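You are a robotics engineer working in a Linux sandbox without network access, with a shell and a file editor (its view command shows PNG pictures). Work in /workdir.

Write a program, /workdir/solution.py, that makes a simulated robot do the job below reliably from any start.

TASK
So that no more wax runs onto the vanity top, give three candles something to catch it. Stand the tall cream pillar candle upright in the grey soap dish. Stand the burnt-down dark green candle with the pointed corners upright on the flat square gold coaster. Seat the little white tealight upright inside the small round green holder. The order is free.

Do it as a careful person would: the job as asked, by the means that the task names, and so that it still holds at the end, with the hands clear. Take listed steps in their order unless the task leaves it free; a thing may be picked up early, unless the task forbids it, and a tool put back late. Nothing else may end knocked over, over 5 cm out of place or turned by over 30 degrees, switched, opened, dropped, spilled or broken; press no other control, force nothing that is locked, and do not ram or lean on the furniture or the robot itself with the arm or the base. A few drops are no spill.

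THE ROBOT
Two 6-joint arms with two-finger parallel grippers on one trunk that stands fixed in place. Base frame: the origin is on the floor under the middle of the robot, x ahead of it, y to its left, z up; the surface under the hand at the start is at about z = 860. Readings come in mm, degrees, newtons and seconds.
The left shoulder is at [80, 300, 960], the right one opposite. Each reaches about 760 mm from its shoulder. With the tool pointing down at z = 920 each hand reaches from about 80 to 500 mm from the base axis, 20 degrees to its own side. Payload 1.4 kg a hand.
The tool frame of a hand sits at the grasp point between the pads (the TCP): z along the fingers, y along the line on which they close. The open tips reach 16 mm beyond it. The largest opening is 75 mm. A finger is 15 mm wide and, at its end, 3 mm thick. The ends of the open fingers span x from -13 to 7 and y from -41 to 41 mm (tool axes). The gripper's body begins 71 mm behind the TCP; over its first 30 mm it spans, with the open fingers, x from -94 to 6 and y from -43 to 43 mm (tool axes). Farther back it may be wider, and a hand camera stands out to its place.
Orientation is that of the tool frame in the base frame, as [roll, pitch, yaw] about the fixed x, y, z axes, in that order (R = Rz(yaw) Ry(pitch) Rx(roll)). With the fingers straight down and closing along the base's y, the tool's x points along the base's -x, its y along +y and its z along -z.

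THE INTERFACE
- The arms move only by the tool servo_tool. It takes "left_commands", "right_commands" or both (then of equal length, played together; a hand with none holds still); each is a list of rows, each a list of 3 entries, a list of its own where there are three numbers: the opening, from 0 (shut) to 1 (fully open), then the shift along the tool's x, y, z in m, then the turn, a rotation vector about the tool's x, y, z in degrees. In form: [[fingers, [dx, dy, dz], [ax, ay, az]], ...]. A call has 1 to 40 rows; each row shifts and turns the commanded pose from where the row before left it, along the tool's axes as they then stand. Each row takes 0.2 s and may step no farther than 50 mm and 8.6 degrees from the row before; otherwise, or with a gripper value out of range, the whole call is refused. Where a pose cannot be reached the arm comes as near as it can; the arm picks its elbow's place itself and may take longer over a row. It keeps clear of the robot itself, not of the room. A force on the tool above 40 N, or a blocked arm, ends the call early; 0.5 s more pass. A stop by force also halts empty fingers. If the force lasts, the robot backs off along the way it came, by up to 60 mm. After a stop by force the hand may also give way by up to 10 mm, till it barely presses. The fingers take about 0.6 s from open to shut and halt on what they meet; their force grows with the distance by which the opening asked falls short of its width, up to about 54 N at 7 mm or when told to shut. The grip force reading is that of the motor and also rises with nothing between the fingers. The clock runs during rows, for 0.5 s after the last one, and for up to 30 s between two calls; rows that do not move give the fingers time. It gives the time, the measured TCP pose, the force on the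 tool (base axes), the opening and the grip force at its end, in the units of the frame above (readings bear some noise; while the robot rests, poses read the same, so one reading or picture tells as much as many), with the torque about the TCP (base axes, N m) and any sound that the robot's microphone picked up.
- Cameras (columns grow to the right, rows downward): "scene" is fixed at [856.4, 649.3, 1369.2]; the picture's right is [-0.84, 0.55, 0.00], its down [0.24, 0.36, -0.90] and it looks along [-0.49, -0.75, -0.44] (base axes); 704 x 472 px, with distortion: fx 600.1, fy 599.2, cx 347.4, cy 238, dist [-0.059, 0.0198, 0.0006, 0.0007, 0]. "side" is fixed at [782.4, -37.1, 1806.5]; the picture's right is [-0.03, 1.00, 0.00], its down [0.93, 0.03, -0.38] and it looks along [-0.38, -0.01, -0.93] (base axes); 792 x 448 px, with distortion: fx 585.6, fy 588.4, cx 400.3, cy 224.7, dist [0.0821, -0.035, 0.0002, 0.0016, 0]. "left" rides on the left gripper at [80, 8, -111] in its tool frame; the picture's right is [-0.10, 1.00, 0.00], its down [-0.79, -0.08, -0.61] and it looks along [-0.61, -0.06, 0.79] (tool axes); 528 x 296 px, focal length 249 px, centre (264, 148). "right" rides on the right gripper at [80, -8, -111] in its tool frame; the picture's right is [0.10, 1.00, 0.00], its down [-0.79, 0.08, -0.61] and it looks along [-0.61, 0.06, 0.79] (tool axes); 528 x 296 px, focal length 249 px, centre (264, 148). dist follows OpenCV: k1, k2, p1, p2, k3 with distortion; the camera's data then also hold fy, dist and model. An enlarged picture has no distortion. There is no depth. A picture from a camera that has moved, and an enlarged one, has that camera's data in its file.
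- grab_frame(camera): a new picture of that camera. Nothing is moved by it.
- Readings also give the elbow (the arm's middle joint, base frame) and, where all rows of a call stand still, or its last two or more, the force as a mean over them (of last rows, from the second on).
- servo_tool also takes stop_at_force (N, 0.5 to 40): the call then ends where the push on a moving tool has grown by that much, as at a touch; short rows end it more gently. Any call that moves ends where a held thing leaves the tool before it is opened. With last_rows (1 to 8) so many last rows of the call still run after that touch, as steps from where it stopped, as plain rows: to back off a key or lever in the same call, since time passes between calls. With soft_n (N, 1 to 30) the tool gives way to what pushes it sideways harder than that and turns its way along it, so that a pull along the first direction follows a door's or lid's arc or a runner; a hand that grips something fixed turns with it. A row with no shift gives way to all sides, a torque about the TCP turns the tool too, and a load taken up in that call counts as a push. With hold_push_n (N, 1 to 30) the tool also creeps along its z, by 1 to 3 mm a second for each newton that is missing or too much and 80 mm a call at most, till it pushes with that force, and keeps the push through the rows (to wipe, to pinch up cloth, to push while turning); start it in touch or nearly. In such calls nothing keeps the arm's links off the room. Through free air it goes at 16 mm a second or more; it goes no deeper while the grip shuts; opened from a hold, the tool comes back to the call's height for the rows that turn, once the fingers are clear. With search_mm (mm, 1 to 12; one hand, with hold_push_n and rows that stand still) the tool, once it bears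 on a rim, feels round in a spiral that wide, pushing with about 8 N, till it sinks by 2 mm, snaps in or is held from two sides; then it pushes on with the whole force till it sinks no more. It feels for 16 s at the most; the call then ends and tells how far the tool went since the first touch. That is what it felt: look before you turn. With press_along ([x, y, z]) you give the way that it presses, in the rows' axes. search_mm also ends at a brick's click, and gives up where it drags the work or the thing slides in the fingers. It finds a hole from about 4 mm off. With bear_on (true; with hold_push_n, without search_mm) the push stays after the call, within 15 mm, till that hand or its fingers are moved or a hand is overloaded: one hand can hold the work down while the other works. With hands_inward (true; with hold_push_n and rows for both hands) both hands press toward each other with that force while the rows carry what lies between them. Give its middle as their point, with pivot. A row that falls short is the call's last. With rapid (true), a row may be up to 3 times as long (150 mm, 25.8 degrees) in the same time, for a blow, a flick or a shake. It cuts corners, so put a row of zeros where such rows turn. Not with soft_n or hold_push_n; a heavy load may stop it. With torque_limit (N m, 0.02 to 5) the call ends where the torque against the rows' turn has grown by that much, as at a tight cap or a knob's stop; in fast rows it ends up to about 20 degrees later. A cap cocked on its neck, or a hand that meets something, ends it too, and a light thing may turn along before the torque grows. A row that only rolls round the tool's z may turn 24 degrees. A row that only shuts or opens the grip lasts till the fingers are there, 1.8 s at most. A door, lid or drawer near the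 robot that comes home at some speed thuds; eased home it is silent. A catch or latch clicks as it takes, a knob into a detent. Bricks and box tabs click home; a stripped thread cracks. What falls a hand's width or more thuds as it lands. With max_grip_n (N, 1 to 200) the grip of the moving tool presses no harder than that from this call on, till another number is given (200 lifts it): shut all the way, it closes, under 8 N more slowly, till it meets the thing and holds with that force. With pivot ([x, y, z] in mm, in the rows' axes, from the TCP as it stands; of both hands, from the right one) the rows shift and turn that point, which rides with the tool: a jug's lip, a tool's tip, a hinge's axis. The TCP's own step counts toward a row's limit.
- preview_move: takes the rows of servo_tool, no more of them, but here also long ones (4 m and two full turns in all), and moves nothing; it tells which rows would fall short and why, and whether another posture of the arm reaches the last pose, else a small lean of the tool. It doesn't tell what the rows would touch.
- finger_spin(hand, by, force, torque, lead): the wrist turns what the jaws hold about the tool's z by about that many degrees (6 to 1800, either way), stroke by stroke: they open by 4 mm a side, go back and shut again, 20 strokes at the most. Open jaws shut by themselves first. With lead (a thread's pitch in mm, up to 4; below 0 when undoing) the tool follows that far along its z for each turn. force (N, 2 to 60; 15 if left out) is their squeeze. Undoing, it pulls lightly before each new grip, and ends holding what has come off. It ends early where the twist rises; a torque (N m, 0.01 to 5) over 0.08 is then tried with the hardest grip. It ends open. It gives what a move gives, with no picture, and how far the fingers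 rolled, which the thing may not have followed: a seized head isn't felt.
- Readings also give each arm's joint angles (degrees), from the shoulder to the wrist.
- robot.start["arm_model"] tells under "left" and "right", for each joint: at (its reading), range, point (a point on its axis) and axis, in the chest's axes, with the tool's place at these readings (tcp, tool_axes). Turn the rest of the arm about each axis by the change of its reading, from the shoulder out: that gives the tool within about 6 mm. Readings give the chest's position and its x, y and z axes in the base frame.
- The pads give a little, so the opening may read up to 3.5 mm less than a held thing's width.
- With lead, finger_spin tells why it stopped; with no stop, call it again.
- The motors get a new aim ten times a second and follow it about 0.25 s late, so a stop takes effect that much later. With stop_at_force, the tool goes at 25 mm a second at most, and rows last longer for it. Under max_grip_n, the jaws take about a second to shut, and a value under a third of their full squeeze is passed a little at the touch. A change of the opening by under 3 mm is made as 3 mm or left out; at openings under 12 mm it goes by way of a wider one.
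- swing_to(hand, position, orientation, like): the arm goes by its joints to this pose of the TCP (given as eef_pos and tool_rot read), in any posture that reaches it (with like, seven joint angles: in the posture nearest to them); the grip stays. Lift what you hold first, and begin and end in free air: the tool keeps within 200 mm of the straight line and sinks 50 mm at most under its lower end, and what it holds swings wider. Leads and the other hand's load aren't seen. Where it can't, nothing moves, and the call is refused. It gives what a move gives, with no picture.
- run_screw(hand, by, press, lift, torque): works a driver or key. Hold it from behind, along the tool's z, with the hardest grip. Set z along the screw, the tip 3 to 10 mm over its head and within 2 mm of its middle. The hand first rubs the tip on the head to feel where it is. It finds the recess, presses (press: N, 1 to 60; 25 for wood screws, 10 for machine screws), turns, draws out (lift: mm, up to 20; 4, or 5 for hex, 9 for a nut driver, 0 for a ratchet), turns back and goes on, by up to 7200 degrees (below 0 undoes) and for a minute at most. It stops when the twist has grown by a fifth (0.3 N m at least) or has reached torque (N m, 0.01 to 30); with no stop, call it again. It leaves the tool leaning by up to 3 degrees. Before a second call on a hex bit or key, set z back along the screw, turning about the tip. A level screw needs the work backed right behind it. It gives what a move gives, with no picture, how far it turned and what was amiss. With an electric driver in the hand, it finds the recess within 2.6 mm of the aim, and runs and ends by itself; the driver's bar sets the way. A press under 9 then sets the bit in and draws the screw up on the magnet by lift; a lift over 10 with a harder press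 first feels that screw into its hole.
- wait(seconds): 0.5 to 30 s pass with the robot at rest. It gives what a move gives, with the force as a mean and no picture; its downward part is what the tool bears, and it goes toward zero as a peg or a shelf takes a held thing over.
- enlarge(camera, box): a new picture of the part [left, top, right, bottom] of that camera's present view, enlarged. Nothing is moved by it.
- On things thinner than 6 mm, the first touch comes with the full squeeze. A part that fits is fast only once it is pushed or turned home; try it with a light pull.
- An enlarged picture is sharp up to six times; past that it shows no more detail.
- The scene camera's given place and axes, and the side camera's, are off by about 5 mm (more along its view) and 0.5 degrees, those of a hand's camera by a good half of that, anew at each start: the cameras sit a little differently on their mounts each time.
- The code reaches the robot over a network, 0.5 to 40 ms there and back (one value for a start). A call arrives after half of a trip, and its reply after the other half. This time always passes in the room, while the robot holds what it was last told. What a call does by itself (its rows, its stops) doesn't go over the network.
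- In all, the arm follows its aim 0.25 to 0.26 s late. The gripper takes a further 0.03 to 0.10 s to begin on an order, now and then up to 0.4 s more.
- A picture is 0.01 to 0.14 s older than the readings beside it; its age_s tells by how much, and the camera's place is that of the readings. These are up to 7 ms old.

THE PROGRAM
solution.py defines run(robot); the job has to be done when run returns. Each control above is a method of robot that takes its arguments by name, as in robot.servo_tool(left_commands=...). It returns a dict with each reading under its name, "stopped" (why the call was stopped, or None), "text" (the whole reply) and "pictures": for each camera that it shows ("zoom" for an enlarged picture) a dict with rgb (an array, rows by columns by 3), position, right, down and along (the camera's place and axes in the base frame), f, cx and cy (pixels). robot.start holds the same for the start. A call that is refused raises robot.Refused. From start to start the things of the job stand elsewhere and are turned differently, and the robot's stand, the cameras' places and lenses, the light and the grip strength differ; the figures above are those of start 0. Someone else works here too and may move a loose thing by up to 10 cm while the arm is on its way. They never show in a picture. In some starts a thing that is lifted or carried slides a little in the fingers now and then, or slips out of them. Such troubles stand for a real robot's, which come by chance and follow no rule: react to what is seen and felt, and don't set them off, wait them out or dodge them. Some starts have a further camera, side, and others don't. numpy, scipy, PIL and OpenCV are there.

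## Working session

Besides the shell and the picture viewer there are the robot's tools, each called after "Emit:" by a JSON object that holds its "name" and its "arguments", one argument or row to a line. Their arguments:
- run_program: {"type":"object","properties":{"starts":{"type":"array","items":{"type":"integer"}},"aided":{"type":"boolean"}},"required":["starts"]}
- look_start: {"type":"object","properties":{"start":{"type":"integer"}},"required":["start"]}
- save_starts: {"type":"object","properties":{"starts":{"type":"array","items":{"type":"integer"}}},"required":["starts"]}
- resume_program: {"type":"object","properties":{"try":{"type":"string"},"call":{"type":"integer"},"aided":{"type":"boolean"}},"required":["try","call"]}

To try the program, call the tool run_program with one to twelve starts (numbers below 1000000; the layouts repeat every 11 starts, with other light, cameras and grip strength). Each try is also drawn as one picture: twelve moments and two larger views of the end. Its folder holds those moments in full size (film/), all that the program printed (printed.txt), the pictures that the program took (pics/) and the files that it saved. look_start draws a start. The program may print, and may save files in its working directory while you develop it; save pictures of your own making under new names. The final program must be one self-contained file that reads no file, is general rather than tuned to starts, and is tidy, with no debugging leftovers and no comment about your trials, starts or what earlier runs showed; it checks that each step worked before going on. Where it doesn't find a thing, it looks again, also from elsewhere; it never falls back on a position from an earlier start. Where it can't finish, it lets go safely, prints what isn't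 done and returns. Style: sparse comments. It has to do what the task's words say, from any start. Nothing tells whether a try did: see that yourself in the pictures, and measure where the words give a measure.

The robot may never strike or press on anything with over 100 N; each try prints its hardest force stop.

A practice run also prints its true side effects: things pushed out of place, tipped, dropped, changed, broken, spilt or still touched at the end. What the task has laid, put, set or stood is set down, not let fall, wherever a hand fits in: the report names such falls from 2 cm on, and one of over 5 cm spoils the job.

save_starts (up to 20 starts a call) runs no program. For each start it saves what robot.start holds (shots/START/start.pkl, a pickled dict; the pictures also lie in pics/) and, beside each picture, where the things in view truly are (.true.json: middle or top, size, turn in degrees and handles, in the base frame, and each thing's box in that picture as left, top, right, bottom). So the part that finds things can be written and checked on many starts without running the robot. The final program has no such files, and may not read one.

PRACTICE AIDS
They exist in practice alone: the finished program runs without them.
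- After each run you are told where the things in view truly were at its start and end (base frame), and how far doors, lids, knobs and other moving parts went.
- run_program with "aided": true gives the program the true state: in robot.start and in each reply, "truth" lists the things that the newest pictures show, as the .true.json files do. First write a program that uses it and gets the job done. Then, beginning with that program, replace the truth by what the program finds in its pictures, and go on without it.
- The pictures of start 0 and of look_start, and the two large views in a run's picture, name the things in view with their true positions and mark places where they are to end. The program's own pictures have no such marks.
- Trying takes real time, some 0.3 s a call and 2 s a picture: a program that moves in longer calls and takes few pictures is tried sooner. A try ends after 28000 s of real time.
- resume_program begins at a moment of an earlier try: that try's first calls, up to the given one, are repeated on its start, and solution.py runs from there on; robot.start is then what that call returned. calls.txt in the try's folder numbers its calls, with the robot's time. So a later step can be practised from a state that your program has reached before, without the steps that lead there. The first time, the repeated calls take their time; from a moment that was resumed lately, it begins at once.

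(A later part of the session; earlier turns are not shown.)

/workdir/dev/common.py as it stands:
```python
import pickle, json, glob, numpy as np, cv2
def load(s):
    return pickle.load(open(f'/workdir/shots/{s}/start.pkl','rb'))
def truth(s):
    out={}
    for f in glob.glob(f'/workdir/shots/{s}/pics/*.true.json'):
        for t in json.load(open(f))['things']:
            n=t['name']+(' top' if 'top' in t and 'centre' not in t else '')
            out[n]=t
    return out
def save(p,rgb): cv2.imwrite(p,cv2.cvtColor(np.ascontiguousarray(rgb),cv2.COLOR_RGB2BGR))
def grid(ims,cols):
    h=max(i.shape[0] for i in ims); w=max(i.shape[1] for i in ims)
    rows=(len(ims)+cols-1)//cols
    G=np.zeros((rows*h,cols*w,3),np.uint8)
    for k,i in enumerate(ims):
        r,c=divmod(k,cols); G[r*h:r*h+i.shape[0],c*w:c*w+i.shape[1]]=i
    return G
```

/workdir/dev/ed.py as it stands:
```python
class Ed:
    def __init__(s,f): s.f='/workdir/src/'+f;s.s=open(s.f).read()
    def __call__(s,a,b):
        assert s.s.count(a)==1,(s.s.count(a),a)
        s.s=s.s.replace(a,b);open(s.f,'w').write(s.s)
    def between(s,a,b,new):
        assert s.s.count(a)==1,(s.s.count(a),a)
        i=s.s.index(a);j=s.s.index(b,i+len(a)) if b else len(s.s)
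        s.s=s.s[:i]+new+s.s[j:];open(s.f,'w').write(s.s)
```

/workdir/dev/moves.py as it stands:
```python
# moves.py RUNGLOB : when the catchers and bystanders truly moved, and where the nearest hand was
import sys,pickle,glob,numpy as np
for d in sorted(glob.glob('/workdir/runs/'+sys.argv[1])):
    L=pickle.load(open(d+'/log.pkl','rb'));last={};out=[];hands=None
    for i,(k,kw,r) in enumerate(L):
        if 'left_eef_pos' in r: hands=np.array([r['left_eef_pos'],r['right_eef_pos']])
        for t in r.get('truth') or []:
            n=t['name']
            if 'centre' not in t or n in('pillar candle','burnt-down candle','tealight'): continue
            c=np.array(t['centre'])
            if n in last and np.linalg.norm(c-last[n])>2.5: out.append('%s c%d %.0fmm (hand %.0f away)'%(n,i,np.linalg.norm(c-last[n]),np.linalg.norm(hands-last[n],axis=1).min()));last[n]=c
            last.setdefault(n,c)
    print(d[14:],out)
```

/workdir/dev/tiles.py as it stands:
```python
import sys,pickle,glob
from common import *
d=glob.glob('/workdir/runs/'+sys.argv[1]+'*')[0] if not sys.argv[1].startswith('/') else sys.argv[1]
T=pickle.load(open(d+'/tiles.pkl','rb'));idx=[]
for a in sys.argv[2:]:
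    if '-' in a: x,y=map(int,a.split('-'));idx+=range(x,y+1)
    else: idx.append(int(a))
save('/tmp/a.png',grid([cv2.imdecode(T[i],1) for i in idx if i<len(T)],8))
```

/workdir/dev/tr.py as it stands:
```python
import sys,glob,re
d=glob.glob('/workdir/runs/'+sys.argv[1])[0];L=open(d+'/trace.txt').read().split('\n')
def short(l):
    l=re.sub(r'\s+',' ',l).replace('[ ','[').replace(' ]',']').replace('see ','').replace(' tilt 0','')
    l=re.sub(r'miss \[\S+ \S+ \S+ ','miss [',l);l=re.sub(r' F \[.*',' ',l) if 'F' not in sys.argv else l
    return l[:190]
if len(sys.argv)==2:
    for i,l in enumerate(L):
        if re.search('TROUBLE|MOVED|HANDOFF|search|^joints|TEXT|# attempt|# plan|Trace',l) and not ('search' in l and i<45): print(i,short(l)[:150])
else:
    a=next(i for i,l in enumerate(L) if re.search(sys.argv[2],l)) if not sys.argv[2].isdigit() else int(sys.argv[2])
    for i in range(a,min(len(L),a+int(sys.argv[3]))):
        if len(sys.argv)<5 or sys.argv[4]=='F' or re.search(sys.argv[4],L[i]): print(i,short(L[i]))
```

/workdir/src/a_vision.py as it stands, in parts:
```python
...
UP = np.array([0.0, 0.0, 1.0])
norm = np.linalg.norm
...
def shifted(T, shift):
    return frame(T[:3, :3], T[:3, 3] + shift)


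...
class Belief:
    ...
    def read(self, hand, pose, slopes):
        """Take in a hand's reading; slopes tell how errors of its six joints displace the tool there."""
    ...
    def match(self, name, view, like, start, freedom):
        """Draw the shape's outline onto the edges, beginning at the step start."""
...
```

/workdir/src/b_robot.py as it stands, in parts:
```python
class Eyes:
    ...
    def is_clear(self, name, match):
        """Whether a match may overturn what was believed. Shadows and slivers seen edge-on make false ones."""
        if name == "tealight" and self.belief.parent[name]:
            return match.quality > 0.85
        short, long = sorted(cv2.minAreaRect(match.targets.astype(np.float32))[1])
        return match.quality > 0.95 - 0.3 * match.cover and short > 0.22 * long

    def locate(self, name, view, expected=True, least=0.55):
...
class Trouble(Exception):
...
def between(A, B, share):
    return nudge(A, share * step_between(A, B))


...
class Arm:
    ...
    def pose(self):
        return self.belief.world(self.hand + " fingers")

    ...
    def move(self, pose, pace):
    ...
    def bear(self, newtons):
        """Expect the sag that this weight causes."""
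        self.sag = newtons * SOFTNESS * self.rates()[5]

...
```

```bash
cd /workdir/dev; python moves.py '020_*'; python tr.py 020_start61 | cut -c1-170 | head -30; grep -B7 "falls short" ../runs/020_start61/trace.txt | cut -c1-170 | head -18; echo; python tr.py 020_start62 | cut -c1-170 | head -24
```

```text
020_start57 []
020_start61 []
020_start62 []
47 # attempt pillar candle
48 # plan right 52.4334295457899 75
184 # attempt green candle
185 # plan left -77.5517156966004 62
194  t106 c131 coaste left q0.89 c1.00 k1.0 FAIL HANDOFF [538.8 -170.8 859.9] yaw90 lean0.2 d0.0 err [-1.2 -0.8 -0.1] 
207  t110 c143 green left q0.77 c1.00 k0.7 ok HANDOFF [598.5 -31.4 860.] yaw-0 lean0.2 d0.0 err [-1.4 0.7 -0.] H [1.3 1.9 2.5 5.6 6.4 -4.5]
211  t111 c147 green left q0.85 c1.00 k0.9 ok HANDOFF [598.5 -31.5 860.] yaw0 lean0.2 d0.1 err [-1.4 0.6 -0.] H [5.1 3.2 4.7 7.5 6.9 -5.2]
221  t115 c154 coaste left q0.90 c1.00 k1.0 FAIL HANDOFF [538.8 -170.8 859.9] yaw90 lean0.2 d0.0 err [-1.2 -0.8 -0.1] 
226  t118 c157 coaste left q0.87 c1.00 k1.0 FAIL HANDOFF [538.9 -170.8 859.9] yaw90 lean0.2 d0.0 err [-1.1 -0.8 -0.1] 
227  t119 c158 coaste left q0.85 c1.00 k1.0 FAIL HANDOFF [538.9 -170.8 859.9] yaw90 lean0.2 d0.0 err [-1.1 -0.8 -0.1] 
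231  t122 c161 coaste left q0.79 c0.79 k0.9 ok HANDOFF [538.8 -170.9 859.8] yaw90 lean0.2 d0.1 err [-1.2 -0.9 -0.2] H [3.7 7.1 5.1 -1.8 13.3 -3.3]
234  t124 c163 coaste left q0.96 c1.00 k0.9 FAIL HANDOFF [538.8 -170.9 859.8] yaw90 lean0.2 d0.0 err [-1.2 -0.9 -0.2] 
236  t126 c165 coaste left q0.84 c1.00 k0.7 FAIL HANDOFF [538.5 -167.2 859.8] yaw91 lean0.2 d0.0 err [-1.5 2.8 -0.2] 
239  t128 c167 coaste left q0.81 c0.65 k0.9 FAIL MOVED [538.5 -167.2 859.8] yaw91 lean0.2 d0.0 err [-1.5 2.8 -0.2] 
243  t131 c170 green scene q0.67 c0.50 k0.6 FAIL HANDOFF [539.6 -172.4 886.] yaw-1 lean0.4 d0.0 err [6.4 -0.3 7.] tilt 3 
246  t134 c171 coaste left q0.78 c1.00 k0.9 ok HANDOFF [539.1 -170.2 859.8] yaw90 lean0.3 d0.1 err [-0.9 -0.2 -0.2] H [1.4 14.3 5.4 5.7 7.8 -2.7]
256  t138 c179 coaste left q0.70 c1.00 k0.9 ok HANDOFF [539.5 -171.1 859.8] yaw90 lean0.3 d0.4 err [-0.5 -1. -0.2] H [4.1 14.9 5.2 -3.6 5.4 -44.8]
267 # TROUBLE the left hand falls short of its aim
272  t142 c189 coaste left q0.65 c0.49 k0.6 FAIL HANDOFF [539.7 -170.8 859.8] yaw90 lean0.3 d0.0 err [-0.3 -0.8 -0.2] 
274  t144 c191 coaste left q0.56 c0.51 k0.2 FAIL HANDOFF [539.6 -171.2 859.8] yaw90 lean0.3 d0.0 err [-0.4 -1.2 -0.2] 
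281 # TROUBLE the left hand falls short of its aim
302  t145 c214 green scene q0.81 c1.00 k0.7 ok MOVED [563.3 -197. 861.7] yaw-37 lean1.7 d68.6 err [-0.3 -1.2 -0.3] 
315 # attempt green candle
317 # plan left -35.76874240434337 62
326  t163 c222 green left q0.77 c0.58 k0.7 FAIL MOVED [563. -199.4 860.] yaw-37 lean0.0 d0.0 err [-1. -4.4 -2.] 
328  t164 c224 green left q0.79 c0.53 k0.8 FAIL MOVED [563. -199.4 860.] yaw-37 lean0.0 d0.0 err [-1. -4.4 -2.] 
330  t166 c226 green left q0.77 c0.55 k0.7 FAIL MOVED [563. -199. 860.1] yaw-37 lean0.0 d0.0 err [-0.9 -4. -1.9] 
331  t167 c227 green left q0.75 c0.53 k0.8 FAIL MOVED [563. -199. 860.1] yaw-37 lean0.0 d0.0 err [-0.9 -4. -1.9] 
332 # TROUBLE the left hand doesn't the green candle where it was
355 # attempt tealight
   t140 c181 see coaste left  q0.61 c0.69 k0.7 ok  [ 539.7 -170.8  859.8] yaw90 lean0.3 d0.4 err [-0.3 -0.8 -0.2] tilt 0 H [  4.2  15.8   5.3  -4.5   3.9 -49.3]
  c182 247s mv l n5 at [ 552.3 -118.   949.7] miss [-0.3 -4.   1.5 15.5  9.4 14.6] sag [ 4.2  5.  -3.7] gap 50.6 33.5 F [-6.9, 11.3, 23.5]
  c183 248s mv l n3 at [ 552.7 -119.4  950.6] miss [-0.7 -4.1  1.4 16.   8.  15.5] sag [ 3.4  5.  -2.5] gap 50.6 33.3 F [-5.1, 11.9, 20.5]
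  c184 250s mv l n3 at [ 552.6 -120.1  951.3] miss [-0.8 -4.   1.3 15.9  7.4 16.3] sag [ 2.7  5.  -1.5] gap 50.6 33.2 F [-5.4, 12.5, 16.9]
  c185 251s mv l n3 at [ 552.1 -120.4  952.3] miss [-1.  -4.   1.3 15.4  7.1 17.2] sag [ 2.2  5.  -0.5] gap 50.6 33.9 F [1.3, 8.9, 16.0]
  c186 253s mv l n2 at [ 551.8 -120.9  952.6] miss [-1.3 -4.   1.3 15.   6.5 17.6] sag [2.  5.  0.6] gap 50.6 33.4 F [3.9, 8.4, 15.9]
  c187 254s mv l n2 at [ 551.1 -121.8  952.6] miss [-1.2 -3.9  1.4 14.4  5.6 17.5] sag [1.8 5.  1.1] gap 50.6 32.7 F [-1.5, 11.9, 14.4]
# TROUBLE the left hand falls short of its aim
--
   t144 c191 see coaste left  q0.56 c0.51 k0.2 FAIL HANDOFF [ 539.6 -171.2  859.8] yaw90 lean0.3 d0.0 err [-0.4 -1.2 -0.2] tilt 0 
  c192 263s mv l n8 at [ 552.7 -113.3  954.3] miss [ -1.8  -0.7  -2.8 -11.2 -19.8  17.5] sag [1.8 5.  1.7] gap 50.6 33.5 F [-6.7, 1.7, 14.6]
  c193 265s mv l n6 at [ 554.4 -111.6  955.4] miss [ -2.1  -0.8  -2.4  -9.5 -18.1  18.6] sag [1.5 5.  2.1] gap 50.6 33.3 F [-0.8, -5.9, 11.8]
  c194 267s mv l n3 at [ 555.  -110.8  955.1] miss [ -2.   -1.   -2.3  -8.9 -17.3  18.3] sag [1.3 5.  2.3] gap 50.6 32.9 F [-5.8, -3.0, 11.3]
  c195 268s mv l n3 at [ 556.9 -109.8  954.8] miss [ -1.8  -0.9  -2.   -6.9 -16.3  17.9] sag [1.  5.  1.9] gap 50.6 33.1 F [-6.7, -6.0, 11.0]
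  c196 270s mv l n3 at [ 563.1 -101.   956.1] miss [-2.  -2.5 -1.1 -0.8 -7.6 19.2] sag [1.9 5.  3.1] gap 50.6 33.5 F [0.7, -8.6, 10.6]
  c197 272s mv l n6 at [ 565.2 -101.3  953.9] miss [-1.3 -1.8 -1.   1.3 -7.8 17. ] sag [1.4 5.  2.1] gap 50.6 33.2 F [-7.4, -3.4, 11.9]
# TROUBLE the left hand falls short of its aim

30 # attempt pillar candle
31 # plan right 43.022353993387114 75
67  TEXT ["right joints allow a turn about the tool's z of: [110.0, -110.0]", 'stopped in row 4 (right hand): the held thing left the tool; the commanded
68 # TROUBLE the right arm stopped: stopped in row 4 (right hand): the held thing left the tool; the commanded pose is now the measured one
91 # attempt pillar candle
92 # plan left -50.311647177351645 75
95  t41 c57 pillar scene q1.00 c0.89 k0.9 ok MOVED [616.1 187.7 860.3] yaw-0 lean0.1 d52.8 err [-3. -0.4 0.8] 
105 # TROUBLE the left hand doesn't the pillar candle where it was
128 # attempt green candle
129 # plan right -0.5200253562772339 62
147  t70 c84 green right q0.85 c1.00 k0.9 ok HANDOFF [648. -80.3 860.] yaw-0 lean0.1 d0.1 err [-2.1 1.7 0.] H [-1.7 1.5 -1.8 2.5 -0.7 -3.5]
168  search coaster scene False
169  search coaster left False
170  search coaster right False
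204  t97 c125 coaste right q0.72 c0.66 k0.1 FAIL HANDOFF [589.5 -220.1 859.9] yaw90 lean0.2 d0.0 err [-0.5 -0.1 -0.1] 
229 # attempt tealight
230 # plan right 15.785377336351013 30
240  t116 c139 coaste right q0.69 c0.57 k0.0 FAIL HANDOFF [587.4 -219.9 859.9] yaw91 lean0.2 d0.0 err [-2.6 0.1 -0.1] 
313  t156 c192 tealig left q0.83 c0.34 k0.6 FAIL HANDOFF [477.9 75.5 881.] yaw21 lean0.4 d0.0 err [-1.1 -0.4 -0.5] tilt 2 
343 # attempt pillar candle
344 # plan left -53.40548229927738 75
353  t177 c210 tealig left q0.91 c0.86 k0.8 FAIL HANDOFF [479.6 76.9 868.6] yaw22 lean0.6 d0.0 err [-2.5 -1.1 1.1] 
360  t179 c217 pillar left q0.81 c0.71 k1.0 ok HANDOFF [616.3 187.6 860.3] yaw12 lean0.1 d0.0 err [-2.6 -0.4 0.8] H [0.4 -0.7 1.5 -4.1 -2.3 -3.6]
371  t182 c227 pillar left q0.80 c0.50 k0.9 ok MOVED [616.4 190.3 843.] yaw7 lean0.5 d15.7 err [-3.1 3.6 -17.5] H [0.3 -1.1 1. -5.6 -2.8 -0.5]
```

```bash
cd /workdir/dev; sed -n '186,258p' ../runs/020_start61/trace.txt | grep -E "^#| mv " | cut -c1-150; ls ../runs/020_start61/film
```

```text
# plan left -77.5517156966004 62
# approach left green candle -77.5517156966004 62
  c128 154s mv l n14 at [ 586.7   53.7 1055.5] miss [-0.4 -0.3  0.6  5.7  1.7  4.5] sag [-0.2  0.3  0.3] gap 75.0 0.1 F [-4.5, 1.0, -1.3]
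  c129 156s mv l n3 at [579.8  53.2 969.3] miss [-0.1  0.4  0.  -1.2  1.2 -1.7] sag [-0.1 -0.2  0.3] gap 75.0 0.0 F [7.4, -0.6, 1.1]
  c132 161s mv l n1 at [579.2  60.3 962.5] miss [-0.6  0.4  0.9 -1.7  8.3 -8.5] sag [-0.1 -0.2  0.3] gap 75.0 0.0 F [6.2, -1.4, 0.7]
  c134 165s mv l n3 at [579.9  53.4 957.1] miss [-0.1 -0.4 -0.2 -0.1  0.8  1.1] sag [ 0.1 -0.3  0.4] gap 75.0 0.0 F [-6.5, 1.3, -1.4]
  c136 169s mv l n3 at [582.3  39.8 945.8] miss [-0.1 -0.2 -0.2 -0.6 -0.1  1.4] sag [ 0.2 -0.4  0.4] gap 75.0 0.1 F [-0.4, 1.3, 1.9]
  c137 171s mv l n3 at [583.4  26.6 928. ] miss [ 0.2  0.5 -0.1 -2.4  0.4 -3.3] sag [ 0.3 -0.8  0.3] gap 75.0 0.1 F [-6.4, 2.2, -0.6]
  c138 172s mv l n3 at [587.7  26.8 935.3] miss [-0.1 -0.4  0.   1.9  0.6  4.1] sag [ 0.3 -0.1 -0.3] gap 75.0 0.1 F [-3.6, 0.9, -0.5]
  c139 174s mv l n2 at [587.   25.9 932.1] miss [-0.1 -0.4 -0.1  1.2 -0.3  0.9] sag [ 0.3 -0.  -0.1] gap 75.0 0.0 F [2.3, 0.4, 1.5]
  c140 175s mv l n1 at [585.5  26.8 927.6] miss [ 0.1  0.4  0.2 -0.3  0.6 -3.6] sag [ 0.3 -0.4  0.4] gap 75.0 0.0 F [3.3, -0.3, -0.8]
  c141 176s mv l n2 at [586.9  26.8 932.3] miss [-0.1 -0.1  0.1  1.1  0.6  1.1] sag [ 0.3 -0.1  0.3] gap 75.0 0.0 F [5.3, -0.8, 0.7]
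  c142 178s mv l n3 at [586.   26.4 930.3] miss [ 0.   0.1  0.1  0.2  0.2 -0.9] sag [ 0.3 -0.2  0.3] gap 75.0 0.0 F [4.1, -0.6, 0.9]
  c144 182s mv l n4 at [589.5   8.3 916.2] miss [ 0.3  0.4 -0.4 -0.9 -0.  -0.9] sag [ 0.1  0.3 -0.5] gap 75.0 0.0 F [-0.2, -0.6, 1.5]
  c145 184s mv l n3 at [593.2  -5.5 897. ] miss [ 0.3  0.2  0.1  0.3  0.5 -4. ] sag [-0.1  0.  -0.3] gap 75.0 0.2 F [0.6, -0.6, 1.8]
  c146 186s mv l n5 at [592.9  -5.1 898.5] miss [ 0.2  0.5  0.3 -0.   0.9 -2.5] sag [-0.2  0.  -0.4] gap 75.0 0.1 F [1.2, -0.5, -1.4]
  c148 190s mv l n3 at [594.3  -6.1 900.8] miss [ 0.  -0.2 -0.1  1.4 -0.1 -0.2] sag [-0.3  0.1 -0.3] gap 75.0 0.1 F [10.2, -2.4, -1.3]
# grip left green candle
  c149 192s mv l n1 at [594.8  -6.4 901.1] miss [-0.  -0.4 -0.   1.8 -0.4  0.1] sag [-0.3  0.1 -0.3] gap 50.6 33.7 F [4.9, -0.5, 0.5]
# lift left green candle
  c151 195s mv l n5 at [593.7  -1.2 909.4] miss [ 0.2  0.4  0.3 -0.1  0.2 -3.8] sag [-0.7 -0.2 -0.6] gap 50.6 33.9 F [8.8, -3.9, -3.0]
  c152 197s mv l n4 at [593.7   2.9 924.6] miss [ 0.  -0.1  0.4  1.  -0.6 -0.6] sag [-0.7 -0.4 -0.3] gap 50.6 34.0 F [1.0, -1.4, -2.4]
# carry left green candle [ 538.9 -170.8  884.9]
  c156 202s mv l n4 at [579.7 -33.5 930.5] miss [ 0.2 -0.5 -0.4 -0.6  1.1  4.5] sag [-0.3 -0.3 -0.7] gap 50.6 33.8 F [-4.9, 2.1, -0.8]
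  c160 207s mv l n4 at [565.8 -71.1 923.9] miss [ 0.1  0.3 -0.2 -1.   0.5 -2.2] sag [-0.3 -0.6 -0.7] gap 50.6 33.5 F [-3.4, 2.7, -0.2]
  c162 212s mv l n4 at [ 554.4 -108.   926.8] miss [ 0.3 -0.   0.2  1.1  0.4  0.8] sag [-0.4 -0.3 -1.1] gap 50.6 33.7 F [0.2, 0.7, -0.7]
  c166 216s mv l n4 at [ 539.9 -145.8  926.7] miss [-0.4 -0.3 -0.4  0.  -0.6  0.7] sag [-0.4 -0.5 -0.6] gap 50.6 33.8 F [-7.7, 5.2, -0.3]
# line_up left green candle 0.008732038097106987
  c172 226s mv l n4 at [ 542.3 -145.2  928.8] miss [-0.6  1.3  0.6  2.3 -0.4 17.8] sag [ 0.2  0.9 -2.2] gap 50.6 34.6 F [3.5, -2.5, 6.4]
  c173 228s mv l n4 at [ 540.2 -146.5  929.8] miss [-1.3  0.7  0.4  0.1 -1.7 18.8] sag [ 2.2  1.3 -2.4] gap 50.6 33.6 F [0.1, -0.9, 9.1]
  c174 230s mv l n6 at [ 541.1 -145.1  927.8] miss [-0.9  0.5  0.4  1.1 -0.3 16.8] sag [ 3.   2.2 -3. ] gap 50.6 33.3 F [-8.4, 5.3, 14.3]
  c175 232s mv l n4 at [ 539.9 -146.7  926.8] miss [-0.8  0.8  0.1 -0.1 -1.9 15.8] sag [ 3.7  3.2 -3.9] gap 50.6 33.6 F [-10.7, 8.0, 15.9]
  c176 234s mv l n4 at [ 540.7 -146.3  926. ] miss [-0.7  0.8  0.2  0.7 -1.5 15. ] sag [ 4.4  3.9 -4.5] gap 50.6 34.0 F [-9.0, 6.2, 19.4]
  c177 235s mv l n3 at [ 540.5 -146.6  925.5] miss [-0.7  0.8  0.2  0.5 -1.8 14.5] sag [ 5.   4.6 -5.1] gap 50.6 33.7 F [-9.0, 6.9, 21.2]
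# carry left green candle [ 539.5 -171.1  884.8]
00_0s.png
01_20s.png
02_46s.png
03_69s.png
04_92s.png
05_117s.png
06_161s.png
07_202s.png
08_256s.png
09_318s.png
10_419s.png
11_512s.png
```

View /workdir/runs/020_start61/film.png

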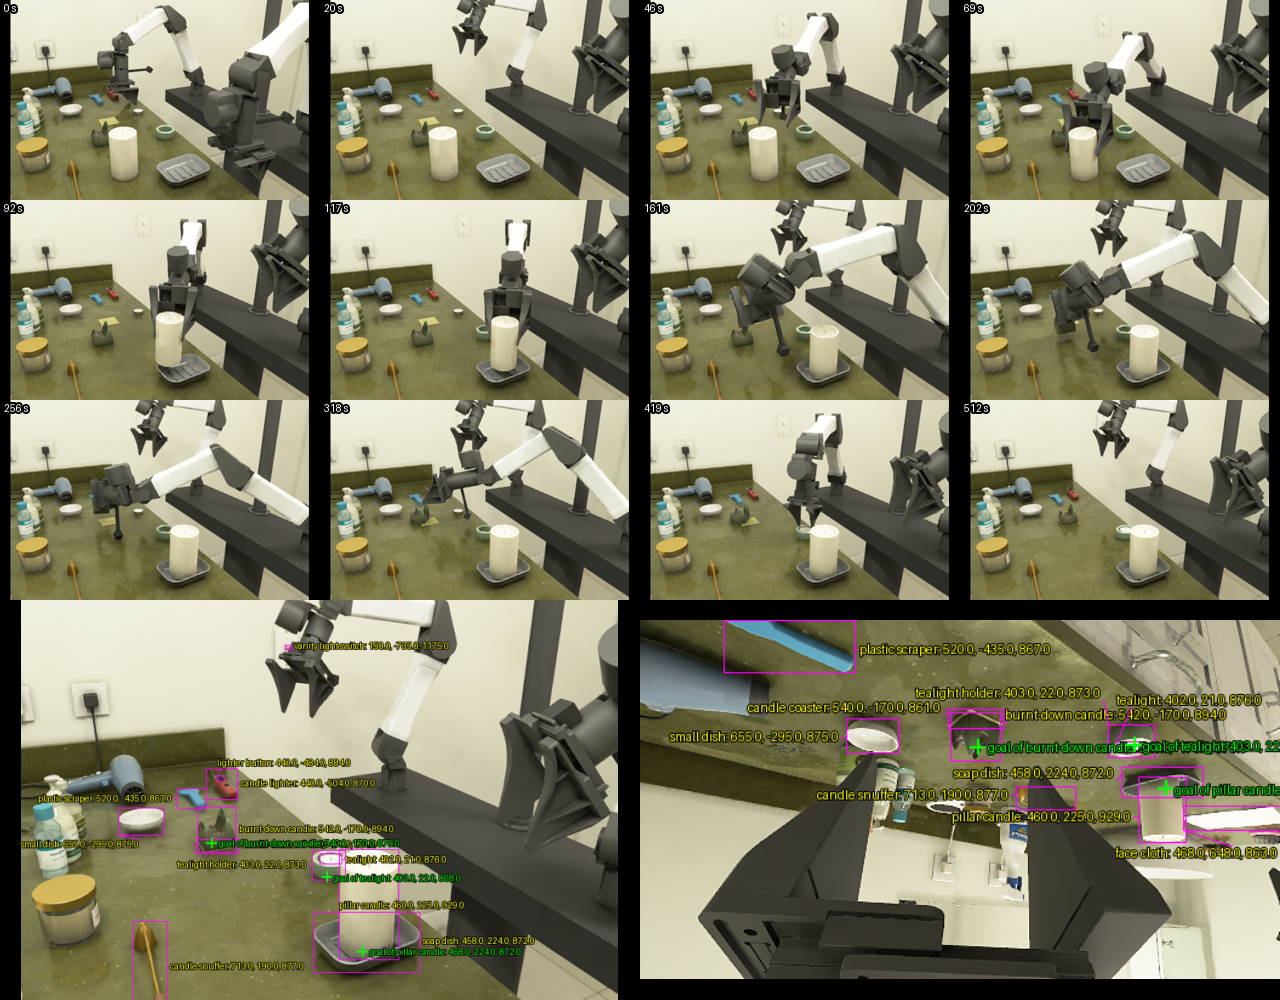

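```bash
cd /workdir/dev; sed -n '186,256p' ../runs/020_start61/trace.txt | grep -E " see " | cut -c4-175 | sed 's/  */ /g'; python tiles.py 020_start61 106 108 110 111 112 115 118 119 122 124 126 131 134 138 140 142
```

```text
t101 c130 see pillar scene q0.90 c0.90 k0.9 ok [459.1 223.4 870.2] yaw-0 lean0.4 d0.0 err [-0.6 -1.3 0.7] tilt 0 
t102 c130 see soap d scene q0.91 c0.85 k0.8 ok [457.8 222.8 860. ] yaw4 lean0.4 d0.0 err [-0.2 -1.2 0. ] tilt 0 
t103 c130 see green scene q0.84 c0.85 k0.9 ok [599.6 -32. 860. ] yaw0 lean0.2 d0.1 err [-0.4 0.1 -0. ] tilt 0 
t104 c130 see holder scene q0.83 c0.72 k1.0 ok [401.9 19. 860. ] yaw0 lean0.1 d0.1 err [-1.1 -3. 0. ] tilt 0 
t105 c131 see green left q0.70 c0.77 k0.4 ok [598.6 -31.6 860. ] yaw-0 lean0.2 d1.0 err [-1.3 0.5 -0. ] tilt 0 H [-0.2 0.8 2.1 8.5 5. -5.8]
t106 c131 see coaste left q0.89 c1.00 k1.0 FAIL HANDOFF [ 538.8 -170.8 859.9] yaw90 lean0.2 d0.0 err [-1.2 -0.8 -0.1] tilt 0 
t107 c131 see tealig left q0.98 c1.00 k0.9 ok [ 411.4 -189.7 860. ] yaw4 lean0.2 d0.3 err [-1.6 -1.7 0.5] tilt 0 H [-0.1 -0. 2. 10.6 5.4 -6.1]
t108 c133 see green left q0.68 c0.77 k0.4 ok [598.6 -31.4 860. ] yaw-0 lean0.2 d0.0 err [-1.4 0.6 -0. ] tilt 0 H [-0.1 0.1 2. 10.3 5.3 -6.3]
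t109 c135 see green left q0.69 c0.79 k0.4 ok [598.5 -31.5 860. ] yaw-0 lean0.2 d0.1 err [-1.4 0.6 -0. ] tilt 0 H [-0.2 0.1 2. 9.9 5.3 -6.7]
t110 c143 see green left q0.77 c1.00 k0.7 ok HANDOFF [598.5 -31.4 860. ] yaw-0 lean0.2 d0.0 err [-1.4 0.7 -0. ] tilt 0 H [ 1.3 1.9 2.5 5.6 6.4 -4.5]
t111 c147 see green left q0.85 c1.00 k0.9 ok HANDOFF [598.5 -31.5 860. ] yaw0 lean0.2 d0.1 err [-1.4 0.6 -0. ] tilt 0 H [ 5.1 3.2 4.7 7.5 6.9 -5.2]
t112 c150 see green left q0.79 c0.95 k0.9 ok [598.6 -31.1 860. ] yaw9 lean2.0 d2.0 err [-0.5 1.7 0. ] tilt 0 H [ 5.1 3.3 4.7 7.6 7.2 -5.1]
t113 c153 see green scene q0.92 c0.36 k0.8 ok [596.9 -22.9 884.8] yaw8 lean2.7 d2.0 err [0.4 4. 1.8] tilt 0 
t114 c154 see green left q0.70 c0.96 k0.5 ok [596.2 -23.3 884.8] yaw6 lean1.6 d1.1 err [0.2 3.6 1.8] tilt 0 H [ 5.4 3. 4.8 6.5 6.5 -4.7]
t115 c154 see coaste left q0.90 c1.00 k1.0 FAIL HANDOFF [ 538.8 -170.8 859.9] yaw90 lean0.2 d0.0 err [-1.2 -0.8 -0.1] tilt 0 
t116 c155 see coaste right q1.00 c1.00 k1.0 ok [ 538.9 -170.8 859.9] yaw90 lean0.2 d0.2 err [-1.1 -0.8 -0.1] tilt 0 H [-0.3 -2.5 -2. -1.6 1.1 -3.8]
t117 c157 see green left q0.76 c0.96 k0.7 ok [581.7 -59.1 889.1] yaw4 lean1.6 d0.2 err [-1.2 -0.1 1.1] tilt 0 H [ 5.3 3. 4.8 6.5 6.9 -4.6]
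t118 c157 see coaste left q0.87 c1.00 k1.0 FAIL HANDOFF [ 538.9 -170.8 859.9] yaw90 lean0.2 d0.0 err [-1.1 -0.8 -0.1] tilt 0 
t119 c158 see coaste left q0.85 c1.00 k1.0 FAIL HANDOFF [ 538.9 -170.8 859.9] yaw90 lean0.2 d0.0 err [-1.1 -0.8 -0.1] tilt 0 
t120 c159 see coaste right q1.00 c1.00 k1.0 ok [ 538.9 -170.9 859.8] yaw90 lean0.2 d0.0 err [-1.1 -0.9 -0.2] tilt 0 H [-0.3 -2.4 -2. -1.6 0.7 -4.6]
t121 c161 see green left q0.81 c0.96 k0.8 ok [566.5 -96.6 882.8] yaw3 lean0.6 d0.3 err [-1.8 0.5 1.8] tilt 1 H [ 5.3 3.1 4.8 6.6 7.2 -4.5]
t122 c161 see coaste left q0.79 c0.79 k0.9 ok HANDOFF [ 538.8 -170.9 859.8] yaw90 lean0.2 d0.1 err [-1.2 -0.9 -0.2] tilt 0 H [ 3.7 7.1 5.1 -1.8 13.3 -3.3]
t123 c163 see green left q0.83 c0.96 k0.9 ok [ 554.5 -133.2 885.4] yaw1 lean0.5 d0.1 err [ 6.3 -1.4 6.4] tilt 3 H [ 3.7 7.1 5.1 -1.8 13.5 -3.5]
t124 c163 see coaste left q0.96 c1.00 k0.9 FAIL HANDOFF [ 538.8 -170.9 859.8] yaw90 lean0.2 d0.0 err [-1.2 -0.9 -0.2] tilt 0 
t125 c164 see coaste scene q0.60 c0.50 k0.0 ok [ 538.5 -167.2 859.8] yaw91 lean0.2 d3.7 err [-1.5 2.8 -0.2] tilt 0 
t126 c165 see coaste left q0.84 c1.00 k0.7 FAIL HANDOFF [ 538.5 -167.2 859.8] yaw91 lean0.2 d0.0 err [-1.5 2.8 -0.2] tilt 0 
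t127 c167 see green left q0.70 c0.96 k0.3 ok [ 539.5 -171.4 885.9] yaw-0 lean0.3 d0.3 err [6.3 0.7 6.9] tilt 3 H [ 3.4 7.1 4.9 -0.4 13.9 -6. ]
t128 c167 see coaste left q0.81 c0.65 k0.9 FAIL MOVED [ 538.5 -167.2 859.8] yaw91 lean0.2 d0.0 err [-1.5 2.8 -0.2] tilt 0 
t129 c168 see coaste scene q0.89 c0.71 k0.2 ok [ 539. -169.3 859.8] yaw90 lean0.3 d2.2 err [-1. 0.7 -0.2] tilt 0 
t130 c169 see coaste left q0.54 c0.71 k0.5 FAIL [ 539. -169.3 859.8] yaw90 lean0.3 d0.0 err [-1. 0.7 -0.2] tilt 0 
t131 c170 see green scene q0.67 c0.50 k0.6 FAIL HANDOFF [ 539.6 -172.4 886. ] yaw-1 lean0.4 d0.0 err [ 6.4 -0.3 7. ] tilt 3 
t132 c170 see coaste scene q0.86 c0.74 k0.2 ok [ 539.1 -170.1 859.8] yaw90 lean0.3 d0.8 err [-0.9 -0.1 -0.2] tilt 0 
t133 c171 see green left q0.71 c0.96 k0.3 ok [ 539.6 -172.8 886. ] yaw-1 lean0.4 d0.1 err [ 6.4 -0.7 7. ] tilt 3 H [ 3.6 7.1 5. -0.9 13.8 -4.8]
t134 c171 see coaste left q0.78 c1.00 k0.9 ok HANDOFF [ 539.1 -170.2 859.8] yaw90 lean0.3 d0.1 err [-0.9 -0.2 -0.2] tilt 0 H [ 1.4 14.3 5.4 5.7 7.8 -2.7]
t135 c178 see green scene q0.60 c0.41 k0.6 FAIL [ 539.1 -172.6 884.6] yaw0 lean1.1 d0.0 err [ 1.6 -0.2 -8.4] tilt 11 
t136 c178 see coaste scene q0.98 c0.71 k0.3 ok [ 539.2 -170.8 859.8] yaw90 lean0.3 d0.6 err [-0.8 -0.8 -0.2] tilt 0 
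t137 c179 see green left q0.74 c0.97 k0.1 ok [ 539.1 -172.1 884.5] yaw0 lean1.0 d0.4 err [ 1.6 0.2 -8.5] tilt 11 H [ 1.3 14.3 5.4 5.3 7.9 -3. ]
```

View /tmp/a.png

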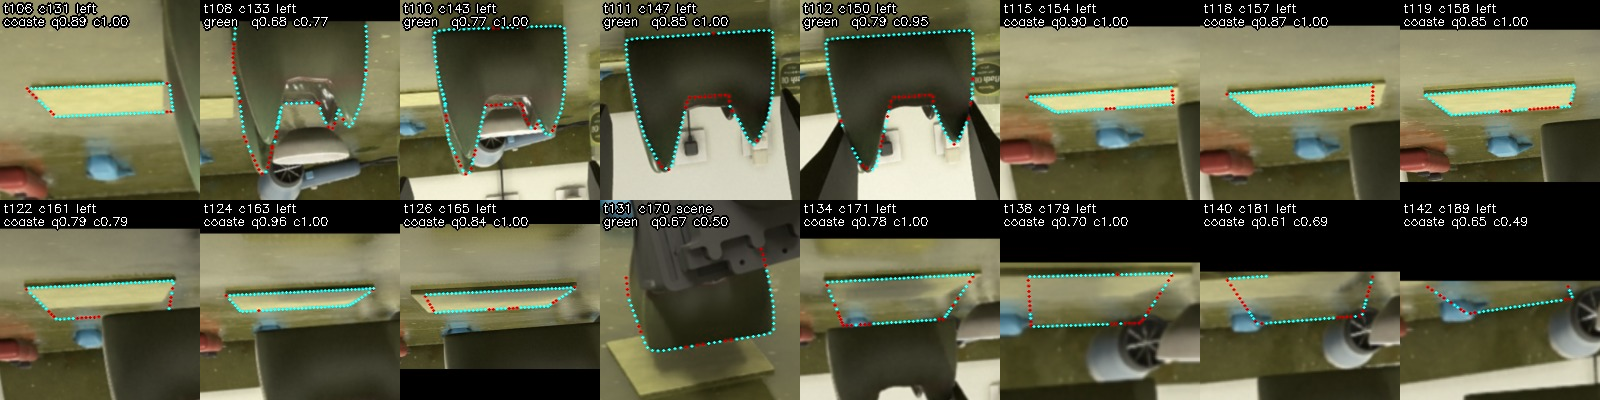

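```bash
cd /workdir/dev; cat > hstat.py <<'EOF'
import re,glob,sys,numpy as np
for d in sorted(sum((glob.glob('/workdir/runs/'+p) for p in sys.argv[1:]),[])):
    try: t=open(d+'/trace.txt').read()
    except: continue
    H=np.array([[float(x) for x in m.split()] for m in re.findall(r' H \[([^\]]*)\]',t)])
    F=np.array([eval(m) for m in re.findall(r' F (\[[^\]]*\])',t)])
    print(d[14:].replace('start',''),'H %.1f %.0f F %.0f z%.0f'%(np.linalg.norm(H[:,:3],axis=1).max(),np.linalg.norm(H[:,3:],axis=1).max(),np.linalg.norm(F,axis=1).max(),F[:,2].max()),end=' | ')
EOF
python hstat.py '01[3-9]_*' '020_*'
```

```text
013_22 H 5.2 8 F 13 z4 | 013_23 H 3.2 9 F 15 z6 | 013_26 H 6.2 15 F 11 z3 | 013_27 H 8.3 10 F 15 z4 | 013_28 H 3.3 8 F 9 z3 | 013_31 H 5.3 19 F 14 z3 | 014_33 H 3.5 12 F 13 z3 | 014_34 H 6.6 13 F 10 z2 | 014_35 H 9.5 33 F 26 z26 | 014_36 H 4.1 15 F 9 z3 | 014_37 H 7.0 15 F 11 z2 | 014_38 H 9.7 13 F 13 z7 | 014_39 H 3.4 9 F 9 z3 | 014_40 H 3.2 7 F 12 z4 | 014_41 H 1.5 9 F 12 z4 | 014_42 H 3.4 17 F 9 z3 | 014_43 H 7.2 18 F 17 z3 | 015_34 H 3.3 11 F 14 z2 | 015_35 H 5.0 20 F 10 z4 | 015_44 H 3.7 9 F 11 z3 | 015_45 H 3.8 7 F 9 z4 | 015_46 H 5.2 20 F 13 z2 | 015_47 H 4.3 16 F 9 z4 | 015_48 H 7.1 14 F 9 z2 | 015_49 H 8.0 10 F 15 z14 | 015_50 H 4.3 13 F 8 z4 | 015_51 H 3.4 10 F 15 z2 | 016_51 H 3.6 12 F 12 z3 | 017_55 H 4.8 15 F 9 z4 | 017_56 H 5.9 20 F 12 z3 | 017_59 H 7.7 19 F 17 z3 | 017_64 H 4.7 16 F 8 z4 | 018_55 H 2.3 9 F 15 z2 | 018_56 H 3.9 14 F 14 z5 | 018_64 H 4.8 13 F 10 z3 | 019_56 H 4.4 8 F 8 z3 | 019_59 H 7.7 18 F 9 z3 | 019_62 H 3.6 11 F 12 z2 | 020_57 H 6.8 17 F 10 z2 | 020_61 H 17.2 50 F 27 z24 | 020_62 H 3.6 22 F 12 z2 | 
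```

```bash
cd /workdir/dev; grep -B12 -A3 -E "F \[[^]]*, 1[0-9]\.[0-9]\]" ../runs/015_start49/trace.txt | grep -E "^#| mv " | cut -c1-150 | head -14; python - <<'EOF'
from ed import Ed
r=Ed('b_robot.py')
r.between("    def is_clear(self, name, match):","    def locate(self","")
r('''        if (loose or not expected) and not self.is_clear(name, match):
''','''        # It takes a clear match to overturn what was believed; shadows cut false rims out of a held tealight.
        needed = 0.85 if name == "tealight" and self.belief.parent[name] else 0.95 - 0.3 * match.cover
        if (loose or not expected) and match.quality < needed:
''')
r('''        self.angles = np.array(reply[self.hand + "_joint angles"])
''','''        self.angles = np.array(reply[self.hand + "_joint angles"])
        self.resting = reply[self.hand + "_contact_force"][2] > 12
''')
r('''            self.move(pose, 4)

    def arrive''','''            self.move(pose, 4)
            if self.resting:
                self.bear(0)
                self.move(shifted(self.pose(), UP * 5), 4)
                raise Trouble(f"the {self.hand} hand bears on something")

    def arrive''')
r("if heights[-1] < 1 or heights[-4] - heights[-1] < 1.5:","if heights[-1] < 1 or heights[-4] - heights[-1] < 1.5 or arm.resting:")
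EOF
bash mk.sh
```

```text
  c133 138s mv r n3 at [546.4 -31.8 927.1] miss [ 0.1 -0.  -0.1 -2.   1.2 -0.3] sag [ 0.3 -1.   0. ] gap 74.9 0.0 F [-6.5, -3.5, -1.0]
  c134 140s mv r n3 at [564.7 -31.1 917.1] miss [-0.  -0.3 -0.   2.3  0.6  0.9] sag [ 0.  -0.4 -0.1] gap 74.9 0.0 F [-5.3, -3.3, -0.6]
  c135 142s mv r n3 at [564.6 -31.1 917.2] miss [ 0.1 -0.3  0.   2.2  0.6  1. ] sag [-0.2  0.1 -0.1] gap 74.9 0.0 F [2.1, 2.7, -0.5]
  c136 143s mv r n1 at [561.8 -32.6 915. ] miss [-0.2  0.   0.1 -0.6 -0.9 -1.1] sag [-0.  -0.4  0.3] gap 74.9 0.1 F [2.3, 1.2, -0.8]
  c138 145s mv r n4 at [578.4 -31.  900.7] miss [-0.1 -0.  -0.   0.2 -0.1  1.4] sag [ 0.  -0.3  0.1] gap 74.9 0.2 F [-0.3, -1.3, 0.0]
  c139 146s mv r n3 at [593.1 -31.9 877.5] miss [-0.5  0.6 -0.1 -2.3 -1.6 -8.4] sag [ 1.9 -4.   2.7] gap 74.9 0.0 F [5.6, 3.4, 0.6]
  c140 147s mv r n1 at [594.1 -31.2 885.9] miss [-0.1  0.1  0.1 -1.2 -1.   0. ] sag [ 4. -4.  4.] gap 74.9 0.1 F [1.0, 1.2, 1.5]
  c141 150s mv r n7 at [590.3 -33.3 882.5] miss [-0.8  1.2  0.2 -5.  -3.  -3.4] sag [ 4. -4.  4.] gap 74.9 0.0 F [-4.8, -2.6, 5.2]
  c142 151s mv r n1 at [588.4 -34.1 879.2] miss [-1.1  1.8  0.1 -6.9 -3.8 -6.7] sag [ 4. -4.  4.] gap 74.9 0.0 F [-5.1, -1.7, 4.2]
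  c143 152s mv r n1 at [590.8 -32.9 891.2] miss [-0.4  0.5  0.1 -4.6 -2.7  5.3] sag [ 3.6 -0.2  1. ] gap 74.9 0.1 F [-2.9, -1.0, 6.8]
  c144 154s mv r n4 at [591.3 -32.9 898.2] miss [-0.1  0.1  0.2 -4.1 -2.6 12.3] sag [ 4.   1.2 -1. ] gap 74.9 0.1 F [-4.7, -1.7, 13.9]
  c145 154s mv r n3 at [582.3 -38.1 877.4] miss [ -2.    3.4   0.2 -13.1  -7.9  -8.5] sag [ 4.   1.2 -1. ] gap 74.9 0.0 F [-3.4, -1.4, 8.5]
1344 ../solution.py
```

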